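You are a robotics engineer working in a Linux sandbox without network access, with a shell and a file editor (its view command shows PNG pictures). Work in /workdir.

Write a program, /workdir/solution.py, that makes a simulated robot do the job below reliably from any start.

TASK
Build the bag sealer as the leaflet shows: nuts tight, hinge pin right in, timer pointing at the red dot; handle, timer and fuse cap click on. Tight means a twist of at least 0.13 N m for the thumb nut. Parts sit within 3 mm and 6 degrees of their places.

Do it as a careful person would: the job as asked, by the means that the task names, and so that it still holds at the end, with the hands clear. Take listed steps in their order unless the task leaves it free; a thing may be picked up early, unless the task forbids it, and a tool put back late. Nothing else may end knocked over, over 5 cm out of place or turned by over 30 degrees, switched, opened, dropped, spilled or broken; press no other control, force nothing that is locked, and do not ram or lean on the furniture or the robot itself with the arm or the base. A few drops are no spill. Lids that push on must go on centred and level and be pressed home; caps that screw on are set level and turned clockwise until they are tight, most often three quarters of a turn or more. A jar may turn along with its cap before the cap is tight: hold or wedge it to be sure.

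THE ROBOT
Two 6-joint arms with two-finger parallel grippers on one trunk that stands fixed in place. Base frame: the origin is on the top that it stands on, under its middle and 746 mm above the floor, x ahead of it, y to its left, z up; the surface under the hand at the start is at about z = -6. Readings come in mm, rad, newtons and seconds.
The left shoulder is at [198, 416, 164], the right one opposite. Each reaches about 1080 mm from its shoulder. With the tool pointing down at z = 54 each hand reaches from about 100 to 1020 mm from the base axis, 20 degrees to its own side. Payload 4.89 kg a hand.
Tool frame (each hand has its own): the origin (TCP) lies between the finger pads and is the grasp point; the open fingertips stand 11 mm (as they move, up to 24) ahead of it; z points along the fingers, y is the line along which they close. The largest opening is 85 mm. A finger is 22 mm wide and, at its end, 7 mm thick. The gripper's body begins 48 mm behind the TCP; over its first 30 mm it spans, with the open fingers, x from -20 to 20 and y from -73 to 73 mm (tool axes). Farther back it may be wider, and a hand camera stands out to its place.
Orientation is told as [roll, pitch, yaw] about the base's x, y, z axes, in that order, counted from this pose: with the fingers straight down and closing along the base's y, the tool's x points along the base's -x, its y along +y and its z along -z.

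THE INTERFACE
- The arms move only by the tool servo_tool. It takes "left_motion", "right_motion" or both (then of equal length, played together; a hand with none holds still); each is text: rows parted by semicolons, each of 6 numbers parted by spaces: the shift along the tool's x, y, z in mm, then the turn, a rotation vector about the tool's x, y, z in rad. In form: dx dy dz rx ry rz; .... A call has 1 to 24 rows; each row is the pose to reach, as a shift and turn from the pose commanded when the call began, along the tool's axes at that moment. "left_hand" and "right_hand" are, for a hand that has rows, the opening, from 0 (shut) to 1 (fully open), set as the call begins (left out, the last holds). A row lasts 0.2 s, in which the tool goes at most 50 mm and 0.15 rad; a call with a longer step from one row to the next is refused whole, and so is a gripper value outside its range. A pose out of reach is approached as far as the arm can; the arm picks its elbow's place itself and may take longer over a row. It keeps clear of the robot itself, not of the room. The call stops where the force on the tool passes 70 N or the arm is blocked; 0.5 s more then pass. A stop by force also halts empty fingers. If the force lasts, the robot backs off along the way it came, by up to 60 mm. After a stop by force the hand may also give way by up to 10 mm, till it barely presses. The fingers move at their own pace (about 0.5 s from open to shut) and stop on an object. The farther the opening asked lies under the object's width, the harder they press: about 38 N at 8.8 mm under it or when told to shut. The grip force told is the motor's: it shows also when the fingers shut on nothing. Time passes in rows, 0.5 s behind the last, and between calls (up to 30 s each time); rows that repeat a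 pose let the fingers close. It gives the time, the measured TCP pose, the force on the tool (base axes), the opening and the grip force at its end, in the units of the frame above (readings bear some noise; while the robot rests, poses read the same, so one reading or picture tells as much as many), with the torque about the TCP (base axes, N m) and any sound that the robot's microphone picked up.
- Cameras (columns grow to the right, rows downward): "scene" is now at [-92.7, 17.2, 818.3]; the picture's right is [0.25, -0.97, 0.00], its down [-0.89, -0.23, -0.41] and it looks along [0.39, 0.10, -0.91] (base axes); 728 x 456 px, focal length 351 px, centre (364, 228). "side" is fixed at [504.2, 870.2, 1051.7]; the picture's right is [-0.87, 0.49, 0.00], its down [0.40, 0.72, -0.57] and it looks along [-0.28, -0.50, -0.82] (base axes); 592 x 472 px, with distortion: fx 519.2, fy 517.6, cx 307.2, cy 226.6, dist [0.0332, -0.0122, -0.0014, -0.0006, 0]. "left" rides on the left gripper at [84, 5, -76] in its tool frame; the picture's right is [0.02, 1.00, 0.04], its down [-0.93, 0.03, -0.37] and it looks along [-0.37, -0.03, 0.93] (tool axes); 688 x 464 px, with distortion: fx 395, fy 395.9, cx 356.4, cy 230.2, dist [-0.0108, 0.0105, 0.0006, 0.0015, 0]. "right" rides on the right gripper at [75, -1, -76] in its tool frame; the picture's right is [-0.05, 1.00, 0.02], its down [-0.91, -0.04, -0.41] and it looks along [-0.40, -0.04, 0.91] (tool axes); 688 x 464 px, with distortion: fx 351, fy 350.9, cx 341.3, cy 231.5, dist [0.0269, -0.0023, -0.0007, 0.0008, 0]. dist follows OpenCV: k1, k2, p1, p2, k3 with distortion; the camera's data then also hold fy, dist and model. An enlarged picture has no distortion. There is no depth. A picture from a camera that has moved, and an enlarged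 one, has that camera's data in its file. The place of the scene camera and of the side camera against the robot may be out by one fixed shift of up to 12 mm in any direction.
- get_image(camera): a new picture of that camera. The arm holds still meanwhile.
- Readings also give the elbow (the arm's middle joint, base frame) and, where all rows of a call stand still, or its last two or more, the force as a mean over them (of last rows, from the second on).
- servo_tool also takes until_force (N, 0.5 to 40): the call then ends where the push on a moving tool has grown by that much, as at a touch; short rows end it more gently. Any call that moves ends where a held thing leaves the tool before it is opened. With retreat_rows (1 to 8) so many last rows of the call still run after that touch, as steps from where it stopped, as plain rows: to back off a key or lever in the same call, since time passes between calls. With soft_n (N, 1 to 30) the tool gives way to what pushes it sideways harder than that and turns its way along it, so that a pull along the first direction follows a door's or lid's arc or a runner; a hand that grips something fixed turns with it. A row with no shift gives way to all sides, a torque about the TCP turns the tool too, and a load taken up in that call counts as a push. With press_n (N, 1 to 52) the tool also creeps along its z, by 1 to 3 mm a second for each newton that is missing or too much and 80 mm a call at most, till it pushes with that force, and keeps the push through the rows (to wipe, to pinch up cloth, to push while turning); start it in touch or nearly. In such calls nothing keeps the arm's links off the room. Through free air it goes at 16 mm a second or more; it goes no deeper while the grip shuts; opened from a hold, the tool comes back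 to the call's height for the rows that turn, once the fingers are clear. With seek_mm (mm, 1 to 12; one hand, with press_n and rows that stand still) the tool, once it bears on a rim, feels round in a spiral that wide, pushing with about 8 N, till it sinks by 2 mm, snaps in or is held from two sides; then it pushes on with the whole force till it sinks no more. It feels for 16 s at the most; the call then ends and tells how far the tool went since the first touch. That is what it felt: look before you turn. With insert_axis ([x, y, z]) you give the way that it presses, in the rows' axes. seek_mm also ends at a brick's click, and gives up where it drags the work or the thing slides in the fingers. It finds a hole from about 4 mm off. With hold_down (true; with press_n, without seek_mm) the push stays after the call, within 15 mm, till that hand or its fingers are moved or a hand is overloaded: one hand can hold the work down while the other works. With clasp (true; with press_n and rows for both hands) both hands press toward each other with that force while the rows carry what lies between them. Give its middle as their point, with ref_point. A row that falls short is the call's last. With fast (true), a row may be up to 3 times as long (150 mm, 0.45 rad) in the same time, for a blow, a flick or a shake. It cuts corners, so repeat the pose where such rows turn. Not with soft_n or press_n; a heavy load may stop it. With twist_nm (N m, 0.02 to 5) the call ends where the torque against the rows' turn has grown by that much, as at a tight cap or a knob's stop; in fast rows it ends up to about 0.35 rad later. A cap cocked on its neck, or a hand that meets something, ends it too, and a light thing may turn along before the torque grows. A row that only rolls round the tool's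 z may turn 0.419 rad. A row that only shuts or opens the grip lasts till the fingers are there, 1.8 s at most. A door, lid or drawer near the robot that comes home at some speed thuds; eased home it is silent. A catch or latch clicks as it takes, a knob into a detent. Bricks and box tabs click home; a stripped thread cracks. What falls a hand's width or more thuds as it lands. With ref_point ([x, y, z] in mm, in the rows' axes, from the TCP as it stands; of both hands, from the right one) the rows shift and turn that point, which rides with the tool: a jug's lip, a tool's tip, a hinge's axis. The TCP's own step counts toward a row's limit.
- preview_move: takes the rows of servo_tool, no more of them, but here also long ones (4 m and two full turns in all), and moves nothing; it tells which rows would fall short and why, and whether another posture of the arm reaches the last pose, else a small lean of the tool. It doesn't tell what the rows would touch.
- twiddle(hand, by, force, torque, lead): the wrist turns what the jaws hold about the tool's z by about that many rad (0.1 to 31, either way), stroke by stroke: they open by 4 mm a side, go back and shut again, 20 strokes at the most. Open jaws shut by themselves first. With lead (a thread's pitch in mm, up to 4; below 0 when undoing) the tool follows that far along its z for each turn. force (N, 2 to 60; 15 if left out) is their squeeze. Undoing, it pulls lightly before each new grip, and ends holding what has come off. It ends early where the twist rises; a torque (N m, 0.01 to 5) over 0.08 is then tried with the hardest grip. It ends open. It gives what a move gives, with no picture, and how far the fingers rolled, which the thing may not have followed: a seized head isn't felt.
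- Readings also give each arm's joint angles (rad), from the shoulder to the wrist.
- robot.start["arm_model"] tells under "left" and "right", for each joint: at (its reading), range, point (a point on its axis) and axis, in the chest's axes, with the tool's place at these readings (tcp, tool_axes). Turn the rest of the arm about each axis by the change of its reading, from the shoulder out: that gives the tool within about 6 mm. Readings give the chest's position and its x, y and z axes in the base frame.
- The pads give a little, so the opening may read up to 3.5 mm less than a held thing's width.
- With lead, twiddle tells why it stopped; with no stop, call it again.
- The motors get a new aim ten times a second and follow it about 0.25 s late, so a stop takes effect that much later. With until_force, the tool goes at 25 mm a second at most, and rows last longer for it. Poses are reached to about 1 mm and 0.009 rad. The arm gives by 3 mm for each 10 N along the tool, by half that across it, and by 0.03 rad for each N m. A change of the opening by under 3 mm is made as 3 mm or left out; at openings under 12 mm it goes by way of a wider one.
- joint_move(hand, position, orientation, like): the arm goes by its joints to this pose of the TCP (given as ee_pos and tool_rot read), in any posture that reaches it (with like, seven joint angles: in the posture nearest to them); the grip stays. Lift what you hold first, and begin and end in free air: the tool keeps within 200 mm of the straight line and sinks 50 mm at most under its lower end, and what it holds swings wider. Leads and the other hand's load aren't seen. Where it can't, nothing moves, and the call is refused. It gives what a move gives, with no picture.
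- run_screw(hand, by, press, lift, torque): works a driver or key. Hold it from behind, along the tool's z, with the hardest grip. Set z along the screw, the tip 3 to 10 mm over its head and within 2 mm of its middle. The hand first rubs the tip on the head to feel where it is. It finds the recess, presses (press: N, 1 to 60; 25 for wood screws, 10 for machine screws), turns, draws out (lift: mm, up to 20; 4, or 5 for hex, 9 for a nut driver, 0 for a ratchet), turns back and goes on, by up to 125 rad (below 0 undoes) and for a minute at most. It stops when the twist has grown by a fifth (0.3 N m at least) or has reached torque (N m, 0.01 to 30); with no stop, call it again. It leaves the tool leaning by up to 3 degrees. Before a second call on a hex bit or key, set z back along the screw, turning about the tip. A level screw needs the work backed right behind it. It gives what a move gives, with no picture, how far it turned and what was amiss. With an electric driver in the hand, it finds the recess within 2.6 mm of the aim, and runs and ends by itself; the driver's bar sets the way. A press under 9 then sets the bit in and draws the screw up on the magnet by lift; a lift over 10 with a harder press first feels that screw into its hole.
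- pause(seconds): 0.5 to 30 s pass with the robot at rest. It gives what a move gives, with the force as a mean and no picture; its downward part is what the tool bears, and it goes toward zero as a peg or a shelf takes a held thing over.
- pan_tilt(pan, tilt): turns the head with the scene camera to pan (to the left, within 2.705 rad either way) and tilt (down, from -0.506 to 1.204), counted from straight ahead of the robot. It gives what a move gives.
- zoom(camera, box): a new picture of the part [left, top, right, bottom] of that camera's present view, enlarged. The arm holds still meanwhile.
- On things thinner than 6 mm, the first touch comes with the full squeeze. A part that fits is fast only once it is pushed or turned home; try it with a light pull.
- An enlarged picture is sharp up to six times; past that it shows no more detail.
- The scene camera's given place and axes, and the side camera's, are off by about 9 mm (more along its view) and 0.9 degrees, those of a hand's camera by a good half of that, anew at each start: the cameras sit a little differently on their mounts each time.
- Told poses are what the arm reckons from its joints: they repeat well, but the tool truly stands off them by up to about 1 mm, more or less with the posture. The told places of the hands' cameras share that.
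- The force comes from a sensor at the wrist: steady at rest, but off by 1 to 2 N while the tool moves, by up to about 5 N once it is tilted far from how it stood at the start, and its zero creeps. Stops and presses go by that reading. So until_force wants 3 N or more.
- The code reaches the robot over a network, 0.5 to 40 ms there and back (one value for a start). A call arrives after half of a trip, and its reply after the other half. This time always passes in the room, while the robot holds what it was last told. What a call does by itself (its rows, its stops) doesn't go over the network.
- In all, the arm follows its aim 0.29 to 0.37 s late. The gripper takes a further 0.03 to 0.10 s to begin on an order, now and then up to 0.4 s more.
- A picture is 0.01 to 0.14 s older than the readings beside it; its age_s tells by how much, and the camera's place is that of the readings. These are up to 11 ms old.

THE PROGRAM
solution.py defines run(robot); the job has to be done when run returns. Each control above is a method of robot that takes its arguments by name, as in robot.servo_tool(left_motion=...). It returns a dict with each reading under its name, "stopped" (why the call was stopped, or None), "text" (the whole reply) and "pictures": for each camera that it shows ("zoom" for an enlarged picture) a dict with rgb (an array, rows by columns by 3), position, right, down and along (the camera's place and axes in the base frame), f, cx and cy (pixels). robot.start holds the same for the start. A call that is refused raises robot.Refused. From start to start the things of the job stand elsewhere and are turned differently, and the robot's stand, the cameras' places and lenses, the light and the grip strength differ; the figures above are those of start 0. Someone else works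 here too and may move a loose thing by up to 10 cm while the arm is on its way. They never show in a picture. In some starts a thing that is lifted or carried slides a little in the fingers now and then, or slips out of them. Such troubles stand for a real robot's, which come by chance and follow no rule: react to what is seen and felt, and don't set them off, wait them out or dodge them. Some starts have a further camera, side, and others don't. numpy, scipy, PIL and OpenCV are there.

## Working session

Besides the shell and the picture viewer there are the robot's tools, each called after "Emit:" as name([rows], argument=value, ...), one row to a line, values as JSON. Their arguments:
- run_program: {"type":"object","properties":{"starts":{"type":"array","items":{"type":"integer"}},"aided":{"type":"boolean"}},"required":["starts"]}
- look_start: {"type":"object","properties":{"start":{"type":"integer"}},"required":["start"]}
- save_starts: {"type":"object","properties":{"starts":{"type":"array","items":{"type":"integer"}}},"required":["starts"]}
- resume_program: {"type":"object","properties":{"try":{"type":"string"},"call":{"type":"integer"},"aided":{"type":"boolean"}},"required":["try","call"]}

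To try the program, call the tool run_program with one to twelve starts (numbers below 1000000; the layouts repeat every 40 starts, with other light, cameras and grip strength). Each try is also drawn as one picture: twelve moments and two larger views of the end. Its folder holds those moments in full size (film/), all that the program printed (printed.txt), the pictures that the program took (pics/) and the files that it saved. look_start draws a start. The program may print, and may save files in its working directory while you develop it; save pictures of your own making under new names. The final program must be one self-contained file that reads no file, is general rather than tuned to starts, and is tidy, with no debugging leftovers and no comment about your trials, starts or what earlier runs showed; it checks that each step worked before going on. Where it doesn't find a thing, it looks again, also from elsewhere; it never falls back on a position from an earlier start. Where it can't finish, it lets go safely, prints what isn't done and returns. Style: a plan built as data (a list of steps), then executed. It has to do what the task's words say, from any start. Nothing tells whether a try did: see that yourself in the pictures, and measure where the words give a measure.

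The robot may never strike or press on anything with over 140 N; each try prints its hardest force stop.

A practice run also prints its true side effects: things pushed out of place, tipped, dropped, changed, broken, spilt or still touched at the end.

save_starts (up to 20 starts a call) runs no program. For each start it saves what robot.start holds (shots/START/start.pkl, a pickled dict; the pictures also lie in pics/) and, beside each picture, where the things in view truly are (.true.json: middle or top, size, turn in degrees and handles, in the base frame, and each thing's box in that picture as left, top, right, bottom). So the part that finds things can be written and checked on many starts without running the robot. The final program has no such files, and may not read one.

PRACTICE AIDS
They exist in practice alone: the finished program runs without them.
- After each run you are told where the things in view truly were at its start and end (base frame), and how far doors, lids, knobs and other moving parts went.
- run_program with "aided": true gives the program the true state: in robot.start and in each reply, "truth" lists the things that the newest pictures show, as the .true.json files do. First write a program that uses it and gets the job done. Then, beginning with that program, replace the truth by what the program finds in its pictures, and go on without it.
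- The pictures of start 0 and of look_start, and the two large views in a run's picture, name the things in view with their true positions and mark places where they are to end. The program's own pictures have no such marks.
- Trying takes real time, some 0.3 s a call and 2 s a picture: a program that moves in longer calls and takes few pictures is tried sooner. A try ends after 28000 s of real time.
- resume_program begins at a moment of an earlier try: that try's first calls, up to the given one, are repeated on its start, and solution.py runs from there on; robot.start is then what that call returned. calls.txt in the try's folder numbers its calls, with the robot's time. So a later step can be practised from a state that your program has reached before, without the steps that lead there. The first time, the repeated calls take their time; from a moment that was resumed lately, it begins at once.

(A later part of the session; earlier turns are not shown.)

```bash
cd /workdir; cat src/e_arms.py src/f_rig.py
```

```text
# ---------------------------------------------------------------- the arms and the room

ARM_FOOT = np.array([60.0, -420.0, 164.0])      # the right arm's; the left arm is its mirror image
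MIRROR = np.diag([1.0, -1.0, 1.0, 1.0])
UPPER_ARM, FOREARM, SIDESTEP, WRIST, HAND = 425.0, 392.0, 134.0, 100.0, 242.0
JOINT_LOW = np.array([-2.9, -1.2, 0.3, -1.0, 0.35, -2.98])
JOINT_HIGH = np.array([2.9, 1.8, 2.75, 4.5, 2.8, 2.98])
MAST = np.array([(0, 0, 30, 58), (0, 0, 95, 45), (60, 0, 105, 32)]
                + [(20 - 0.25 * z, 0, z, 26) for z in range(130, 700, 35)], float)


def mirrored(hand, pose):
    return pose if hand == "right" else MIRROR @ pose @ MIRROR


def joints_for(hand, pose):
    """The six joint angles, elbow up, that give this tool pose; None where it is out of reach."""
    pose = mirrored(hand, pose)
    ahead = pose[:3, 2]
    wrist = place_of(pose) - HAND * ahead - ARM_FOOT
    if norm(wrist[:2]) < SIDESTEP + 30:
        return None
    swing = np.arctan2(wrist[1], wrist[0]) - np.arcsin(SIDESTEP / norm(wrist[:2]))
    out, side = heading(swing), heading(swing + PI / 2)
    link = unit(np.cross(ahead, side))
    far, high = (wrist - WRIST * link) @ out, (wrist - WRIST * link)[2]
    bend = (far ** 2 + high ** 2 - UPPER_ARM ** 2 - FOREARM ** 2) / (2 * UPPER_ARM * FOREARM)
    elbow = np.arccos(np.clip(bend, -1, 1))
    lift = np.arctan2(far, high) - np.arctan2(FOREARM * np.sin(elbow), UPPER_ARM + FOREARM * bend)
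    joints = np.array([swing, lift, elbow, lift + elbow + np.arctan2(link[2], link @ out), np.arccos(ahead @ side),
                       np.arctan2(-np.cross(ahead, link) @ pose[:3, 0], -link @ pose[:3, 0])])
    return joints if ((joints > JOINT_LOW) & (joints < JOINT_HIGH)).all() else None


def arm_chain(joints):
    """The right arm at these joint angles: its links as (from, to, radius), and its tool pose."""
    swing, lift, bend, nod, tilt, roll = joints
    out, side = heading(swing), heading(swing + PI / 2)
    elbow = ARM_FOOT + UPPER_ARM * (np.sin(lift) * out + np.cos(lift) * EZ)
    knuckle = elbow + FOREARM * (np.sin(lift + bend) * out + np.cos(lift + bend) * EZ)
    link = np.cos(nod - lift - bend) * out + np.sin(nod - lift - bend) * EZ
    wrist = knuckle + SIDESTEP * side + WRIST * link
    ahead = np.cos(tilt) * side + np.sin(tilt) * np.cross(side, link)
    links = [(ARM_FOOT - 140 * EZ, ARM_FOOT + 15 * EZ, 72), (ARM_FOOT, ARM_FOOT + 155 * side, 66),
             (ARM_FOOT + 138 * side, elbow + 138 * side, 50), (elbow + 155 * side, elbow, 68),
             (elbow + 7 * side, knuckle + 7 * side, 44), (knuckle - 12 * side, knuckle + SIDESTEP * side, 48),
             (wrist - 118 * link, wrist, 48), (wrist - 18 * ahead, wrist + 150 * ahead, 46)]
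    return links, frame(wrist + HAND * ahead, -np.cos(roll) * link - np.sin(roll) * np.cross(ahead, link), ahead)


def pose_for(hand, joints):
    return mirrored(hand, arm_chain(joints)[1])


NO_BALLS = np.zeros((0, 4))
LINK_BALLS = (4, 4, 9, 4, 9, 4, 3, 5)
TRUNK_BALLS = sum(LINK_BALLS[:3])
HAND_BALLS = sum(LINK_BALLS[:6])


def arm_balls(hand, joints, extras):
    """Balls (x, y, z, radius) that cover the arm, and the extras that are given in the tool's frame."""
    links, tool = arm_chain(joints)
    balls = np.vstack([np.linspace([*a, r], [*b, r], n) for (a, b, r), n in zip(links, LINK_BALLS)])
    if hand == "left":
        balls[:, 1] *= -1
    return np.vstack([balls, np.c_[apply(mirrored(hand, tool), extras[:, :3]), extras[:, 3]]])


def ball_gap(these, those):
    return (norm(these[:, None, :3] - those[:, :3]) - these[:, None, 3] - those[:, 3]).min()


def solid_gap(balls, planes, pose):
    local = apply(inverse(pose), balls[:, :3])
    return ((local @ planes[:, :3].T + planes[:, 3]).max(1) - balls[:, 3]).min()


TABLE_DEPTH, TABLE_WIDTH = 800.0, 1400.0
LEAFLET = Shape().outline([(0, -210, 5), (0, 210, 5), (170, 210, 263), (170, -210, 263)])
LEAFLET_STAND = Shape().solid([(x, y, z) for y in (-215, 215) for x, z in ((-4, 0), (170, 268), (195, 268), (195, 0))])


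def plan_grid(xs, ys, step, z):
    x, y = np.meshgrid(np.arange(*xs, step), np.arange(*ys, step), indexing="ij")
    return np.stack([x, y, np.full(x.shape, float(z))], -1)


def warmth(colours):
    return np.log((colours[..., 0] + 8) / (colours[..., 2] + 8))


def find_table(view):
    """The table's pose, with its origin in the middle of the edge at the back wall."""
    step = 8.0
    grid = plan_grid((-480, 1120), (-1200, 1200), step, -5)
    seen = view.sees(grid).astype(np.float32)
    warm = warmth(sample(view.tones(1), view.project(grid))).astype(np.float32)
    middle = (np.abs(grid[..., 0] - 300) < 300) & (np.abs(grid[..., 1]) < 500)
    around = (np.abs(grid[..., 0] - 330) > 560) | (np.abs(grid[..., 1]) > 900)
    divide = np.mean([np.median(warm[(seen > 0) & where]) for where in (middle, around)])
    best = (-np.inf, None)
    for yaw in np.radians(np.arange(-26, 26.5, 1.0)):
        pose = level((320, 0, -5), yaw)
        local = plan_grid((-640, 640), (-1040, 1040), step, 0)
        cells = (apply(pose, local) - grid[0, 0])[..., 1::-1] / step
        tone, valid = sample(warm, cells), sample(seen, cells)
        size = int(TABLE_DEPTH / step), int(TABLE_WIDTH / step)
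        wood = np.clip(tone - divide, -0.15, 0.15) * valid
        score = 0.25 * np.prod(size) * ndimage.uniform_filter(wood, size, mode="constant")
        for axis in (0, 1):
            rise = np.clip(np.roll(tone, -2, axis) - np.roll(tone, 2, axis), -0.5, 0.5)
            rise *= np.roll(valid, -2, axis) * np.roll(valid, 2, axis)
            rise = ndimage.uniform_filter1d(rise, size[1 - axis], 1 - axis, mode="constant") * size[1 - axis]
            score = score + np.roll(rise, size[axis] // 2, axis) - np.roll(rise, -(size[axis] // 2), axis)
        score[(np.abs(local[..., 0]) > 200) | (np.abs(local[..., 1]) > 300)] = 0
        cell = np.unravel_index(score.argmax(), score.shape)
        if score[cell] > best[0]:
            best = score[cell], pose @ shift(*local[cell]) @ shift(TABLE_DEPTH / 2)
    return best[1]


def find_leaflet(view, table):
    """The leaflet's pose, with its origin in the middle of its lower edge: a pale sheet on the wood."""
    rim = [((x, y, 5 + 1.52 * x), (0, np.sign(y), 0)) for y in (-210, 210) for x in range(0, 60, 4)]
    rim += [((0, y, 5), (-0.6, 0, -0.8)) for y in range(-200, 201, 10)]
    points, outward = np.array(rim, float).transpose(1, 0, 2)
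    poses = [table @ level((x, y, 0), yaw) for x in range(-270, -130, 5) for y in range(-200, 201, 8)
             for yaw in np.radians(np.arange(-7.5, 8, 1.5))]
    pairs = np.array([[apply(pose, points + side * outward) for side in (-5, 7)] for pose in poses])
    pale = np.log(sample(view.tones(0.7), view.project(pairs))[..., 2] + 8)
    return poses[int(np.clip(pale[:, 0] - pale[:, 1], -0.3, 0.8).sum(1).argmax())]
# ---------------------------------------------------------------- moving and looking

FULL_GAP = 85.0
ROW_SHIFT, ROW_TURN, ROWS_PER_CALL = 44.0, 0.14, 24
LEAST_STEP = np.array([1, 1, 1, 0.009, 0.009, 0.009])       # the arm makes no smaller step along any base axis
PARKING = [np.array([swing, lift, bend, lift + bend, PI / 2, 0.0])
           for swing in (-2.3, -1.8, -1.4, -1.0, -0.7, -0.45, -0.2, 0.05, 0.3, 0.6)
           for lift, bend in ((0.0, 1.75), (-0.3, 1.95), (-0.25, 1.6), (0.25, 1.5))]


def between(start, goal, share):
    step = inverse(start) @ goal
    return start @ shift(*share * place_of(step)) @ turn(share * turn_of(step))


def straight(start, goal, stride=ROW_SHIFT, swing=ROW_TURN):
    step = inverse(start) @ goal
    count = int(max(norm(place_of(step)) / stride, norm(turn_of(step)) / swing)) + 1
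    return [between(start, goal, (i + 1) / count) for i in range(count)]


class Rig:
    """The robot: its readings, its cameras, and moves that keep clear of the room."""

    def __init__(self, robot):
        self.robot, self.now = robot, robot.start
        pictures = robot.start["pictures"]
        self.lenses = {name: Lens(pictures[name]) for name in ("scene", *HANDS)}
        self.mounts = {hand: inverse(self.pose(hand)) @ told_pose(pictures[hand]) for hand in HANDS}
        self.aims = {hand: self.pose(hand) for hand in HANDS}
        self.sounds = []
        self.loads = {hand: NO_BALLS for hand in HANDS}
        self.clutter = np.array([[0.0, 0.0, 0.0, 1.0]])
        self.scene = View(pictures["scene"], self.lenses["scene"], balls=self.own_balls())
        self.table = find_table(self.scene)
        self.leaflet = find_leaflet(self.scene, self.table)

    # readings

    def call(self, control, **arguments):
        reply = getattr(self.robot, control)(**arguments)
        if "left_ee_pos" in reply:
            self.now = reply
            self.sounds += [line for line in reply["text"].split("\n") if "click" in line or "sound" in line]
        return reply

    def pose(self, hand):
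        roll, pitch, yaw = self.now[hand + "_tool_rot"]
        return self.lenses[hand].base @ tool_pose(self.now[hand + "_ee_pos"], yaw, pitch, roll)

    def joints(self, hand):
        return np.delete(self.now[hand + "_joint angles"], 2)

    def gap(self, hand):
        return self.now[hand + "_finger_gap"]

    def force(self, hand):
        return np.array(self.now[hand + "_contact_force"])

    def torque(self, hand):
        return np.array(self.now[hand + "_ft_torque"])

    # pictures

    def mount(self, hand):
        return self.mounts[hand] @ self.lenses[hand].error

    def aimed(self, hand, point, distance, yaw, pitch=0.0):
        """The tool pose from which the hand's camera looks straight at the point."""
        pose = tool_pose((0, 0, 0), yaw, pitch)
        return shift(*point - apply(pose @ self.mount(hand), (0, 0, distance))) @ pose

    def pixels(self, hand, pose, points):
        lens = self.lenses[hand]
        local = apply(inverse(pose @ self.mount(hand)), points)
        return lens.centre + lens.focal * local[:, :2] / np.maximum(local[:, 2:], 1.0)

    def frames(self, hand, pose, points):
        """Which points would be in the picture from this tool pose."""
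        pixels = self.pixels(hand, pose, points)
        return ((pixels > 8) & (pixels < self.lenses[hand].size - 8)).all(1)

    def look(self, hand, points=None, border=6.0):
        """A picture by the hand's camera, enlarged to the given points and a border round them."""
        lens = self.lenses[hand]
        blinds = [(finger_shape(self.gap(side), 0.8), self.pose(side)) for side in HANDS]
        balls = self.bulk(OTHER[hand])
        if points is None:
            return View(self.call("get_image", camera=hand)["pictures"][hand], lens, blinds, balls)
        points = (np.reshape(points, (-1, 1, 3)) + border * np.vstack([np.eye(3), -np.eye(3)])).reshape(-1, 3)
        pixels = np.clip(self.pixels(hand, self.pose(hand), points), 0, lens.size)
        half = lens.size * np.clip((np.ptp(pixels, axis=0) / lens.size).max(), 1 / 6, 1) / 2
        middle = np.clip((pixels.min(0) + pixels.max(0)) / 2, half, lens.size - half)
        box = [int(round(v)) for v in (*(middle - half), *(middle + half))]
        return View(self.call("zoom", camera=hand, box=box)["pictures"]["zoom"], lens, blinds, balls)

    # clearance

    def balls(self, hand, joints=None, load=None):
        eye = place_of(self.mounts[hand])
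        extras = [(0, side * y, z, r) for y, z, r in ((18, 6, 18), (30, -22, 24), (46, -60, 28)) for side in (-1, 1)]
        extras += [(*eye + (7, 0, -16), 28), (55, 0, -118, 22)]
        extras = np.vstack([extras, self.loads[hand] if load is None else load])
        return arm_balls(hand, self.joints(hand) if joints is None else joints, extras)

    def bulk(self, hand, joints=None):
        """The balls of the mast and of this arm without its fingers: what blocks the other hand's sight."""
        balls = self.balls(hand, joints, NO_BALLS)
        return np.vstack([MAST, np.delete(balls, sum(LINK_BALLS) + np.arange(4), 0)])

    def sweep(self, hand, poses):
        joints = [joints_for(hand, pose) for pose in poses]
        return np.vstack([NO_BALLS] + [self.balls(hand, q) for q in joints if q is not None])

    def own_balls(self):
        return np.vstack([MAST] + [self.balls(hand) for hand in HANDS]) + (0, 0, 0, 12)

    def room_gap(self, balls):
        """How clear one arm is of the walls, the leaflet, the mast and itself, and its links of the table."""
        moving = balls[sum(LINK_BALLS[:2]) + 2:]
        local = apply(inverse(self.table), moving[:, :3])
        walls = np.minimum(-local[:, 0], local[:, 1] + TABLE_WIDTH / 2) - moving[:, 3]
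        links = balls[TRUNK_BALLS:sum(LINK_BALLS)]
        return min(walls.min() - 15, (links[:, 2] - links[:, 3]).min() - self.table[2, 3] - 15, ball_gap(links, self.clutter),
                   solid_gap(moving, LEAFLET_STAND.solids[0], self.leaflet),
                   ball_gap(moving, MAST), ball_gap(balls[HAND_BALLS:], balls[:TRUNK_BALLS]))

    @cached_property
    def berths(self):
        """For each arm, the joint angles and balls of the postures in which it may wait."""
        postures = {hand: [(joints, self.balls(hand, joints, NO_BALLS)) for joints in PARKING] for hand in HANDS}
        return {hand: [posture for posture in postures[hand] if self.room_gap(posture[1]) > 25] for hand in HANDS}

    def ease(self, hand, poses, load=None):
        """The least clearance of the arm in these poses, if the other arm is put where it suits."""
        joints = [joints_for(hand, pose) for pose in poses]
        if any(q is None for q in joints) or np.ptp([q[5] for q in joints]) > 4:
            return -100.0
        balls = [self.balls(hand, q, load) for q in joints]
        least, apart = min(40.0, *map(self.room_gap, balls)), -100.0
        for _, other in self.berths[OTHER[hand]]:
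            apart = max(apart, ball_gap(np.vstack(balls), other) - 15)
            if apart >= least:
                break
        return min(least, apart)

    def route(self, hand, goal, avoid=None):
        """The clearest of a few ways to the goal: its clearance, its poses and the balls that it sweeps."""
        start, best = self.pose(hand), (-np.inf, None, None)
        for height, detour in itertools.product((0, 130, 180, 240, 330), (0.0, 0.3, -0.3)):
            ends = [raised(pose, max(0.0, self.table[2, 3] + height - pose[2, 3])) for pose in (start, goal)]
            first, last = (joints_for(hand, pose) for pose in ends)
            if last is None or (first is None and height > 0):
                continue
            first = self.joints(hand) if first is None else first
            fold = detour * np.array([0, -1, 1, 0, 0, 0])
            count = int(max(np.abs(last - first).max() / 0.13, 8 * abs(detour))) + 1
            knots = [ends[0]] + [pose_for(hand, first + (last - first) * share + fold * np.sin(PI * share))
                                 for share in np.arange(1, count) / count] + [ends[1], goal]
            poses = [pose for a, b in zip([start] + knots, knots) if not np.allclose(a, b) for pose in straight(a, b)]
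            joints = [joints_for(hand, pose) for pose in poses or [goal]]
            if any(q is None for q in joints[2:]):
                continue
            swept = [self.balls(hand, q) for q in joints if q is not None]
            low = [ball_gap(balls, self.clutter) for balls in [self.balls(hand)] + swept]
            gaps = [self.room_gap(balls) for balls in [self.balls(hand)] + swept]
            crossing = [gap for gap, pose in zip(low[1:], poses)
                        if min(norm((place_of(pose) - place_of(end))[:2]) for end in ends) > 3]
            clear = min(min(gaps) - min(20, gaps[0] - 3, gaps[-1] - 3), min(crossing, default=99) - 12)
            if avoid is not None:
                clear = min(clear, ball_gap(np.vstack(swept), avoid) - min(20, ball_gap(self.balls(hand), avoid) - 3))
            if clear > best[0]:
                best = clear, poses or [goal], np.vstack(swept)
            if clear >= 0:
                break
        return best

    def make_way(self, hand, needed):
        """Put this arm where it is clear of the balls that the other one needs."""
        present = ball_gap(self.balls(hand), needed)
        if present > 30:
            return
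        options = []
        for joints, _ in self.berths[hand]:
            joints = np.r_[joints[:5], np.clip(self.joints(hand)[5], -2.8, 2.8)]
            balls = self.balls(hand, joints)
            if self.room_gap(balls) > 20 and ball_gap(balls, needed) > present + 3:
                effort = 15 * np.abs(joints - self.joints(hand)).max()
                options.append((min(ball_gap(balls, needed), 110) - effort, pose_for(hand, joints)))
        for _, pose in sorted(options, key=lambda option: -option[0])[:6]:
            clear, poses, _ = self.route(hand, pose, self.balls(OTHER[hand]))
            if clear >= 0:
                self.follow(hand, poses)
                return

    # moves

    def send(self, hand, poses, gap=None, **options):
        """One call that leads the tool through these poses."""
        back = inverse(self.aims[hand])
        rows = [np.r_[place_of(back @ pose), turn_of(back @ pose)] for pose in poses]
        arguments = {hand + "_motion": "; ".join(" ".join(f"{v:.5f}" for v in row) for row in rows), **options}
        if gap is not None:
            arguments[hand + "_hand"] = float(np.clip(gap / FULL_GAP, 0, 1))
        reply = self.call("servo_tool", **arguments)
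        lag = offset(self.pose(hand), poses[-1])
        if reply["stopped"] or "now the measured" in reply["text"] or "press_n" in options:
            lag[:] = 0
        play = LEAST_STEP * (0.7 + 0.4 * max(norm(self.force(hand)) - 2, 0))
        self.aims[hand] = nudged(self.pose(hand), np.clip(lag, -play, play))
        return reply

    def follow(self, hand, poses, gap=None, settle=0):
        """Lead the tool through free air along these poses."""
        poses = list(poses) + [poses[-1]] * settle
        while poses:
            rows = straight(self.aims[hand], poses[0], 49, 0.148) + poses[1:]
            reply = self.send(hand, rows[:ROWS_PER_CALL], gap)
            if reply["stopped"]:
                raise Trouble(f"the {hand} arm was {reply['stopped'].split(';')[0]}")
            if norm(place_of(rows[:ROWS_PER_CALL][-1]) - place_of(self.pose(hand))) > 8:
                raise Trouble(f"the {hand} arm fell short of its way")
            poses = rows[ROWS_PER_CALL:]

    def travel(self, hand, goal, gap=None, then=(), settle=2):
        """Go to the goal by a clear way, with the other arm out of it and of the poses that are to follow."""
        clear, poses, swept = self.route(hand, goal)
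        if clear < -12:
            raise Trouble(f"the {hand} arm has no clear way")
        self.make_way(OTHER[hand], np.vstack([swept, self.sweep(hand, then)]))
        if ball_gap(swept, self.balls(OTHER[hand])) < 10:
            clear, poses, _ = self.route(hand, goal, self.balls(OTHER[hand]))
            if clear < -25:
                raise Trouble("the arms are in each other's way")
        self.follow(hand, poses, gap, settle)

    def move(self, hand, goal, gap=None, stride=ROW_SHIFT, settle=0):
        self.follow(hand, straight(self.aims[hand], goal, stride), gap, settle)

    def land(self, hand, goal, point, slack):
        """Bring a point that rides with the tool to where the goal has it, within the slack of each axis.

        The arm comes to rest anywhere within half a step of its aim, so an axis that is off is landed anew.
        """
        self.move(hand, goal, stride=15, settle=1)
        rider = shift(*apply(inverse(goal), point))
        for _ in range(10):
            miss = offset(self.pose(hand) @ rider, goal @ rider)
            miss *= np.abs(miss) > slack
            if not miss.any():
                return
            aim = nudged(self.aims[hand], miss - 0.7 * np.clip(miss, -LEAST_STEP / 2, LEAST_STEP / 2))
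            self.follow(hand, [nudged(aim, 2.4 * LEAST_STEP * (miss != 0)), aim])

    def push(self, hand, way, force, stride=2.0):
        """Go the given way unless the push against it grows to the force; tells how much of the way is left."""
        goal, start = shift(*way) @ self.aims[hand], place_of(self.pose(hand))
        rows = straight(self.aims[hand], goal, max(stride, norm(way) / (ROWS_PER_CALL - 1)))
        self.send(hand, rows, until_force=force)
        return norm(way) - (place_of(self.pose(hand)) - start) @ unit(way)

    def grip(self, hand, gap, rows=2):
        self.send(hand, [self.aims[hand]] * rows, gap)
        return self.gap(hand)
```

```bash
cd /workdir; cat src/g_bench.py src/h_calibrate.py src/i_search.py
```

```text
# ---------------------------------------------------------------- how the parts can be held

@dataclass(eq=False)
class Grasp:
    pose: np.ndarray        # of the tool, in the part's frame
    width: float
    cost: float


@dataclass(eq=False)
class Kind:
    name: str
    shape: Shape
    grasps: list
    twins: list             # the turns of its own frame that leave it the same
    foci: np.ndarray        # the places where it meets the body, to be looked at closely
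    pieces: list            # the stretches that are stiff in themselves
    round: bool
    squeeze: float          # how far under its width the fingers are told to go


SPINS = [turn(angle * EZ) for angle in np.arange(24) * PI / 12]


def grasps_at(tips, back, across, width, cost):
    """The two grasps, with the camera on either side, whose fingers end at tips and close along across."""
    place = np.asarray(tips, float) + tip_depth(width) * back
    return [Grasp(frame(place, side * np.cross(across, back), -back), width, cost) for side in (1, -1)]


def long_grasps(k, middle, width, depths):
    """Grasps from above, near the middle of a long part; depths are (height of the fingertips, cost)."""
    return [grasp for x in (0, -14, 14, -28, 28) for z, cost in depths
            for grasp in grasps_at((k * middle + x, 0, z), EZ, EY, k * width, cost + abs(x) / 3)]


def side_grasps(k, middle, half_width, height):
    """Grasps of a long part that lies on its side."""
    return [grasp for x in (-28, 28) for side in (-1, 1)
            for grasp in grasps_at((k * middle + x, side * (2 - k * half_width), k * height / 2), side * EY, EZ, k * height, 0)]


def round_grasps(k, radius, low, high, centre, usual=0):
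    """Grasps of a round part by its band from low to high, from all slopes, with the fingertips within its radius."""
    radius, band, grasps = k * radius, k * np.linspace(low, high, 60), []
    for degrees in range(0, 181, 15):
        sin, cos = np.sin(np.radians(degrees)), np.cos(np.radians(degrees))
        beyond = min(radius - 1.3 - 11 * abs(cos), 5) if 20 < degrees < 160 else 0.0
        for z in np.arange(-7.5, band[-1] + 12, 1.5):
            depth, aside = beyond * sin + (band - z) * cos, beyond * cos - (band - z) * sin
            held = band[(depth > 0) & (np.abs(aside) < 10.5)]
            if len(held) and np.ptp(held) > 3.8 and depth.max() < 24:
                cost = (0.1 * abs(degrees - usual) + max(min(np.ptp(band), 11) - np.ptp(held), 0)
                        + 0.1 * abs(held.mean() - k * centre) + 0.1 * abs(depth.max() - 15))
                grasps += grasps_at((-beyond, 0, z), np.array([sin, 0, cos]), EY, 2 * radius, cost)
    return grasps


def catalogue(k):
    """The kinds of parts, for a set of k times the usual size."""
    same, either_way = [np.eye(4)], [np.eye(4), turn(PI * EZ)]
    def any_face(height):
        return either_way + [shift(z=k * height) @ turn(PI * axis) for axis in (EX, EY)]

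    eyelets = [grasp for x in (-110, 110) for grasp in grasps_at((k * x, 0, 1.2), EZ, EY, k * 13.7, 30)]
    rows = [
        ("insulating bar", long_grasps(k, 0, 13.6, [(3, 0), (8, 9)]) + side_grasps(k, 0, 6.8, 11.7), any_face(12), (-85, 85)),
        ("heating strip", long_grasps(k, 0, 5.6, [(-1.7, 0)]) + eyelets, either_way, (-110, 110)),
        ("non-stick cover", long_grasps(k, 0, 21, [(2, 0)]), either_way, (-70, 70)),
        ("clamp strip", long_grasps(k, 0, 13.8, [(0, 0), (1.3, 2)]), any_face(6), (-75, 75)),
        ("pressure arm", long_grasps(k, -3, 19.8, [(12, 0)]) + side_grasps(k, -3, 9.9, 31.8), same, (-115, 120)),
        ("thumb nut", round_grasps(k, 8.75, 0.5, 11.5, 6), SPINS, (0,)),
        ("ceramic fuse", round_grasps(k, 3.05, 0.5, 31.5, 16), SPINS, (0,)),
        ("timer knob", round_grasps(k, 12.9, 0.5, 16, 8), same, (0,)),
        ("fuse cap", round_grasps(k, 10.35, 0.5, 22, 13), SPINS, (0,)),
        ("hinge pin", round_grasps(k, 7, 38.5, 51, 36, usual=90), SPINS, (0,)),
        ("arm handle", round_grasps(k, 17.95, 17, 26.6, 19), SPINS, (0,)),
    ]
    kinds = {}
    for name, grasps, twins, foci in rows:
        shape, limp = SHAPES[name].scaled(k), name == "non-stick cover"
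        pieces = [shape.piece(k * low, k * high) for low, high in ((-99, -42), (-25, 25), (42, 99))] if limp else [shape]
        kinds[name] = Kind(name, shape, grasps, twins, np.array([(k * x, 0, shape.middle[2]) for x in foci]), pieces,
                           len(foci) == 1, 2.5 if limp else 9.0)
    return kinds


@lru_cache(maxsize=None)
def hand_points(gap):
    """Points all over the fingers and the gripper's body, in the tool's frame."""
    points = [(x, y, -48) for x in (-20, 20) for y in np.linspace(-1, 1, 9) * (gap / 5 + 56)]
    for box in finger_boxes(gap):
        step = 3.7 if box[0, 1] < 15 else 10
        xs, ys = (np.linspace(low, high, int((high - low) / step) + 2) for low, high in box[:2])
        points += [(x, y, box[2, 1] - z) for x in xs for y in ys for z in (0, 5, 12, 24)
                   if z == 0 or x in box[0] or y in box[1]]
    return np.array(points + [(x, y, -55) for x in (65, 90, 115) for y in (-28, 0, 28)], float)


def clearance(points, things, enough=5.0):
    """How near the points come to the things (shape, pose)."""
    least = enough
    for shape, pose in things:
        local = apply(inverse(pose), points)
        near = (np.abs(local - shape.middle) < np.ptp(shape.corners, axis=0) / 2 + enough).all(1)
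        if near.any():
            least = min(least, shape.distance(local[near]).min())
    return least


# ---------------------------------------------------------------- what is where

@dataclass(eq=False)
class Part:
    kind: Kind
    local: np.ndarray       # its pose on what carries it
    carrier: str = "table"  # "table" while it lies loose, a hand, or "body" once it is fitted
    sag: float = 0.0
    shunned: list = field(default_factory=list)     # tool poses in which the fingers could not take it


class Bench:
    """The body and the parts, as last seen."""

    def __init__(self, rig, body, scale):
        self.rig, self.body, self.scale, self.height = rig, body, scale, body[2, 3]
        self.shape, self.rough_shape = BODY.scaled(scale), ROUGH_BODY.scaled(scale)
        self.kinds, self.parts = catalogue(scale), []
        self.refresh()

    def on_body(self, points):
        return apply(self.body, self.scale * np.asarray(points, float))

    def seat(self, step):
        return self.body @ resized(step.seat, self.scale)

    def carrier_pose(self, carrier):
        return self.rig.pose(carrier) if carrier in HANDS else self.body if carrier == "body" else np.eye(4)

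    def pose(self, part):
        return self.carrier_pose(part.carrier) @ part.local

    def put(self, part, pose, carrier=None):
        part.carrier = carrier or part.carrier
        part.local = inverse(self.carrier_pose(part.carrier)) @ pose
        if part not in self.parts:
            self.parts.append(part)
        self.refresh()

    def forget(self, part):
        self.parts = [other for other in self.parts if other is not part]
        self.refresh()

    def held(self, hand):
        return next((part for part in self.parts if part.carrier == hand), None)

    def things(self, but=None):
        """The body and all known parts, as (shape, pose)."""
        return [(self.shape, self.body)] + [(part.kind.shape, self.pose(part)) for part in self.parts if part is not but]

    def refresh(self):
        """Tell the arms what they carry and what stands in their way."""
        body = [(x, y, 35, 48) for x in range(-120, 121, 40) for y in (-30, 30)] + [(125, 20, 85, 30)]
        clutter = [np.c_[self.on_body(np.array(body)[:, :3]), np.array(body)[:, 3]]]
        self.rig.loads = {hand: NO_BALLS for hand in HANDS}
        for part in self.parts:
            balls = part.kind.shape.balls()
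            if part.carrier in HANDS:
                self.rig.loads[part.carrier] = np.c_[apply(part.local, balls[:, :3]), balls[:, 3]]
            else:
                clutter.append(np.c_[apply(self.pose(part), balls[:, :3]), balls[:, 3]])
        self.rig.clutter = np.vstack(clutter)
# ---------------------------------------------------------------- finding the body; the cameras' true seats

USUAL_SCALE = 0.96


def spot_body(view, table, leaflet):
    """About where the body stands in this view, either way round: the large blue oblong. Also how well it shows."""
    step, z = 6.0, table[2, 3] + 42
    grid = apply(table, plan_grid((-TABLE_DEPTH, 0), (-TABLE_WIDTH / 2, TABLE_WIDTH / 2), step, 42))
    seen = view.sees(grid, [(LEAFLET_STAND, leaflet)])
    if not seen.any():
        return Fit(table)
    cold = -warmth(sample(view.tones(2), view.project(grid)))
    blue = (np.clip((cold - 0.4 * max(np.percentile(cold[seen], 99), 0.3)) * 6, -1, 1) * seen).astype(np.float32)
    cells = plan_grid((-180, 181), (-180, 181), step, 0)
    best = Fit(table)
    for yaw in np.radians(np.arange(0, 180, 4)):
        x, y = np.abs(cells @ heading(yaw)), np.abs(cells @ heading(yaw + PI / 2))
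        inner, outer = (x < 146) & (y < 62), (x < 170) & (y < 86)
        score = cv2.filter2D(blue, -1, (1.4 * inner - 0.4 * outer) / inner.sum(), borderType=cv2.BORDER_CONSTANT)
        cell = np.unravel_index(score.argmax(), score.shape)
        if score[cell] > best.score:
            best = Fit(level((*grid[cell][:2], table[2, 3]), yaw + yaw_of(table)), float(score[cell]))
    return best


def easy_view(rig, hand, point, distance, yaw, pitch):
    """A tool pose that looks at the point from about this side, or None."""
    for aside in (0, 0.3, -0.3, 0.6, -0.6, 0.9, -0.9):
        pose = rig.aimed(hand, point, distance, yaw + aside, pitch)
        if rig.ease(hand, [pose]) > 15 and rig.route(hand, pose)[0] >= 0:
            return pose
    return None


def fit_body_roughly(bench, view, guess):
    """The body in this picture, from a guess that may be well off and the wrong way round."""
    fits = []
    for start in (guess, guess @ turn(PI * EZ)):
        fitted = [(part.kind.shape, part.local) for part in bench.parts if part.carrier == "body"]
        pose = fit_edges(bench.rough_shape, start, [view], (20, 20, 20, 0.01, 0.01, 0.2), (14, 10, 7, 5, 3, 2), 4,
                         [(shape, start @ local) for shape, local in fitted]).pose
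        fits.append(fit_edges(bench.shape, pose, [view], (9, 9, 9, 0.02, 0.02, 0.05), (4, 3, 2, 1, 0.5), 1.5,
                              [(shape, pose @ local) for shape, local in fitted]))
    return best_fit(fits)


def find_body(bench, hand):
    """Look for the body with the hand's camera: where it was, else where the head's camera shows it."""
    rig = bench.rig
    for side in (PI / 2, -PI / 2, 0, PI):
        pose = easy_view(rig, hand, bench.on_body((0, 0, DECK)), 330, yaw_of(bench.body) + side, 0.1)
        if pose is None:
            continue
        rig.travel(hand, pose, FULL_GAP)
        view = rig.look(hand)
        fit = fit_body_roughly(bench, view, spot_body(view, rig.table, rig.leaflet).pose)
        log("find_body", hand, fit.score, fit.count)  # DEV
        if fit.score > 0.35 and fit.count > 150:
            return fit.pose
        scene = View(rig.call("get_image", camera="scene")["pictures"]["scene"], rig.lenses["scene"], balls=rig.own_balls())
        bench.body = max((spot_body(v, rig.table, rig.leaflet) for v in (view, scene)), key=lambda spot: spot.score).pose
        bench.refresh()
    raise Trouble("the sealer's body was not found")


STATIONS = [(0, 330, -PI / 2, 0.35), (40, 230, -PI / 2, -0.5), (40, 220, 0, -0.35), (40, 230, PI / 2, 0), (-40, 200, PI, 0)]
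SPARE_STATIONS = [(0, 250, PI / 2, -0.45), (0, 320, PI / 2, 0.3), (0, 230, -PI / 2, 0), (0, 240, PI, -0.4), (0, 300, 0, 0.2)]
LANDMARKS = np.array([(-94, 20, 65), (46, -5, 65), (125, 20, 90), (-24, -39, 60), (86, 20, 65), (-127, -44, 70)], float)


def sight_body(bench, hand):
    """The camera's told pose and the body's landmarks as it sees them from here; None if they show badly."""
    view = bench.rig.look(hand)
    pose = fit_edges(bench.rough_shape, bench.body, [view], (20, 20, 20, 0.01, 0.01, 0.2), (14, 10, 7, 5, 3, 2), 4).pose
    views = [bench.rig.look(hand, apply(pose, bench.scale * np.array(point)), 48) for point in ((-80, 0, 65), (90, 10, 75))]
    fit = fit_edges(bench.shape, pose, views, (9, 9, 9, 0.03, 0.03, 0.03), (3, 2, 1, 0.5, 0.4, 0.4))
    log("station", hand, fit.score, fit.count)  # DEV
    return (view.told, apply(inverse(view.pose) @ fit.pose, bench.scale * LANDMARKS)) if fit.score > 0.4 else None


def solve_camera(bench, sightings):
    """The camera's seat, the body's pose and its scale that make all sightings agree, and how far each is off."""
    def unpack(x):
        return shift(*x[:3]) @ turn(x[3:6]), level(place_of(bench.body) + x[6:9], yaw_of(bench.body) + x[9]), 1 + x[10]

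    def misses(x):
        error, body, size = unpack(x)
        return np.ravel([apply(told @ error, size * seen) - apply(body, size * bench.scale * LANDMARKS)
                         for told, seen in sightings])

    result = least_squares(misses, np.zeros(11))
    error, body, size = unpack(result.x)
    return error, body, size * bench.scale, np.sqrt((result.fun.reshape(len(sightings), -1) ** 2).mean(1))


def calibrate(bench, hand):
    """Find how the hand's camera truly sits by looking at the body from all sides; gives the body's pose and scale."""
    rig = bench.rig
    for _ in range(3):
        bench.body = find_body(bench, hand)
        bench.refresh()
        sightings = []
        for stations in (STATIONS, SPARE_STATIONS):
            poses = [easy_view(rig, hand, bench.on_body((x, 0, 60)), distance, yaw_of(bench.body) + yaw, pitch)
                     for x, distance, yaw, pitch in stations]
            for pose in sorted((pose for pose in poses if pose is not None), key=lambda pose: joints_for(hand, pose)[5],
                               reverse=bool(rig.joints(hand)[5] > 0)):
                rig.travel(hand, pose)
                sightings += filter(None, [sight_body(bench, hand)])
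                if len(sightings) >= len(STATIONS):
                    error, body, scale, misses = solve_camera(bench, sightings)
                    log("cal", hand, place_of(error), scale, place_of(body), yaw_of(body), misses)  # DEV
                    if misses.max() < 0.33:
                        rig.lenses[hand].error = error
                        return body, scale
                    del sightings[misses.argmax()]
    raise Trouble(f"the {hand} camera's views of the body do not agree")


def set_up(rig):
    """Find the body and its size, and bring both hand cameras and both arms into agreement on it."""
    bench = Bench(rig, spot_body(rig.scene, rig.table, rig.leaflet).pose, USUAL_SCALE)
    (body, scale), (left_body, left_scale) = calibrate(bench, "right"), calibrate(bench, "left")
    bench = Bench(rig, raised(body, DECK * (scale - left_scale) / 2), (scale + left_scale) / 2)
    left_body = raised(left_body, DECK * (left_scale - bench.scale))
    if norm(offset(left_body, bench.body) * (1, 1, 1, 150, 150, 150)) < 3:
        rig.lenses["left"].base = bench.body @ inverse(left_body)
        rig.aims["left"] = rig.lenses["left"].base @ rig.aims["left"]
    else:
        bench.body = left_body
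    rig.table[2, 3] = bench.height
    bench.refresh()
    return bench
# ---------------------------------------------------------------- measuring a part

def resting(kind, pose):
    """The pose swung to the nearest in which the part lies square to the table."""
    up = pose[2, :3]
    faces = [EZ, -EZ] + ([unit(up * (1, 1, 0))] if kind.round else [EY, -EY])
    return swung(pose, apply(pose, kind.shape.middle), pose[:3, :3] @ max(faces, key=lambda face: face @ up), EZ)


def fit_part(kind, pose, views, blinds, reaches=(4, 2, 1, 0.5)):
    """Fit a part's model to the views. A lean too slight to show on so small a part is taken out."""
    if len(kind.pieces) > 1:
        return fit_limp_part(kind, pose, views, blinds, reaches)
    slack, spacing = np.array([4, 4, 4, 0.15, 0.15, 0 if kind.round else 0.15]), 1.0 if kind.round else 1.5
    pose = fit_edges(kind.shape, pose, views, slack, reaches, spacing, blinds, pose[:3, :3]).pose
    size = np.ptp(kind.shape.corners, axis=0)
    levers = np.maximum(np.roll(size, 1), np.roll(size, 2)) / 2
    leans = turn_of(inverse(pose) @ resting(kind, pose))
    slight = (levers < 23) & (np.abs(leans) * levers < 1.1)
    if kind.round:
        slight &= np.abs(pose[2, :3]) < 0.5
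    pose = pose @ turned_about(np.eye(4), kind.shape.middle, leans * slight)
    slack[3:] *= ~slight
    return fit_edges(kind.shape, pose, views, slack, (0.8, 0.4, 0.35), spacing, blinds, pose[:3, :3])


def fit_limp_part(kind, pose, views, blinds, reaches):
    """Fit the ends and the middle each by itself; the pose is given by the ends, at the height of the middle."""
    pose = fit_edges(kind.shape, pose, views, (4, 4, 4, 0.1, 0.1, 0.15), reaches[:-2], 2, blinds, pose[:3, :3]).pose
    fits = [best_fit([fit_edges(piece, pose @ turned_about(shift(z=rise), (15 * side, 0, 0), droop * side * EY), views,
                                (1, 1, 3, 0.03, 0.1, 0.015), (2, 1, 0.5, 0.35), 1.5, blinds, pose[:3, :3])
                      for rise, droop in ((0, 0), (3, 0.12), (-3, -0.12))])
            for piece, side in zip(kind.pieces, (-1, 0, 1))]
    first, last = (apply(fit.pose, focus * EX) for fit, focus in zip(fits[::2], kind.foci))
    chord = frame((first + last) / 2, last - first, np.cross(last - first, sum(fit.pose[:3, 1] for fit in fits)))
    sag, count = apply(inverse(chord), place_of(fits[1].pose))[2], sum(fit.count for fit in fits)
    return Fit(chord @ shift(z=sag), sum(fit.score * fit.count for fit in fits) / max(count, 1), count, sag)


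def close_ups(bench, hand, kind, pose, border=6.0):
    """Enlarged pictures of the part: all of it, and the ends of a long one."""
    rig = bench.rig
    views = [rig.look(hand, apply(pose, kind.shape.corners), border)]
    if not kind.round:
        foci = apply(pose, kind.foci)
        views += [rig.look(hand, focus, border + 14 + kind.shape.corners[:, 1].max())
                  for focus in foci[rig.frames(hand, rig.pose(hand), foci)]]
    return views


def with_pointer(kind, pose, views):
    """The knob's pose, turned so that its x axis runs along its red pointer."""
    if kind.name != "timer knob":
        return pose
    angles, top = np.radians(np.arange(360)), kind.shape.corners[:, 2].max()
    rays = np.linspace(0.3, 0.6, 6)[:, None, None] * top * np.array([heading(angle) for angle in angles])
    points = apply(pose, rays + 1.07 * top * EZ)
    red = np.zeros(360)
    for view in views:
        colours = np.log(sample(view.tones(1), view.project(points)) + 8)
        redness = colours[..., 0] - colours[..., 1]
        red += (np.maximum(redness - np.median(redness) - 0.2, 0) * view.sees(points, [(kind.shape, pose)])).sum(0)
    return pose @ turn(angles[ndimage.gaussian_filter1d(red, 8, mode="wrap").argmax()] * EZ) if red.sum() > 5 else pose


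SURVEY = [(x, y) for y, xs in ((-190, (-560, -385, -210)), (-380, (-210, -385, -560)),
                               (190, (-560, -385, -210)), (380, (-210, -385, -560))) for x in xs]


def look_down(bench, point, distance=330):
    """Bring a free hand's camera over the point; tells which, or None if neither gets there."""
    rig, options = bench.rig, []
    for hand, pitch, yaw in itertools.product(HANDS, (0.35, 0.0, -0.3), np.arange(12) * PI / 6):
        pose = rig.aimed(hand, point, distance, yaw, pitch)
        joints = joints_for(hand, pose)
        if joints is not None and bench.held(hand) is None:
            effort = np.abs(joints - rig.joints(hand)).max() + 2 * max(joints[0] - 0.6, 0)
            options.append((effort - 3 * pitch + 0.7 * abs(np.sin(yaw - yaw_of(rig.table))), hand, pose))
    for _, hand, pose in sorted(options, key=lambda option: option[0]):
        if rig.ease(hand, [pose]) > 15 and rig.route(hand, pose)[0] >= 0:
            rig.travel(hand, pose, FULL_GAP, settle=1)
            return hand
    return None
```

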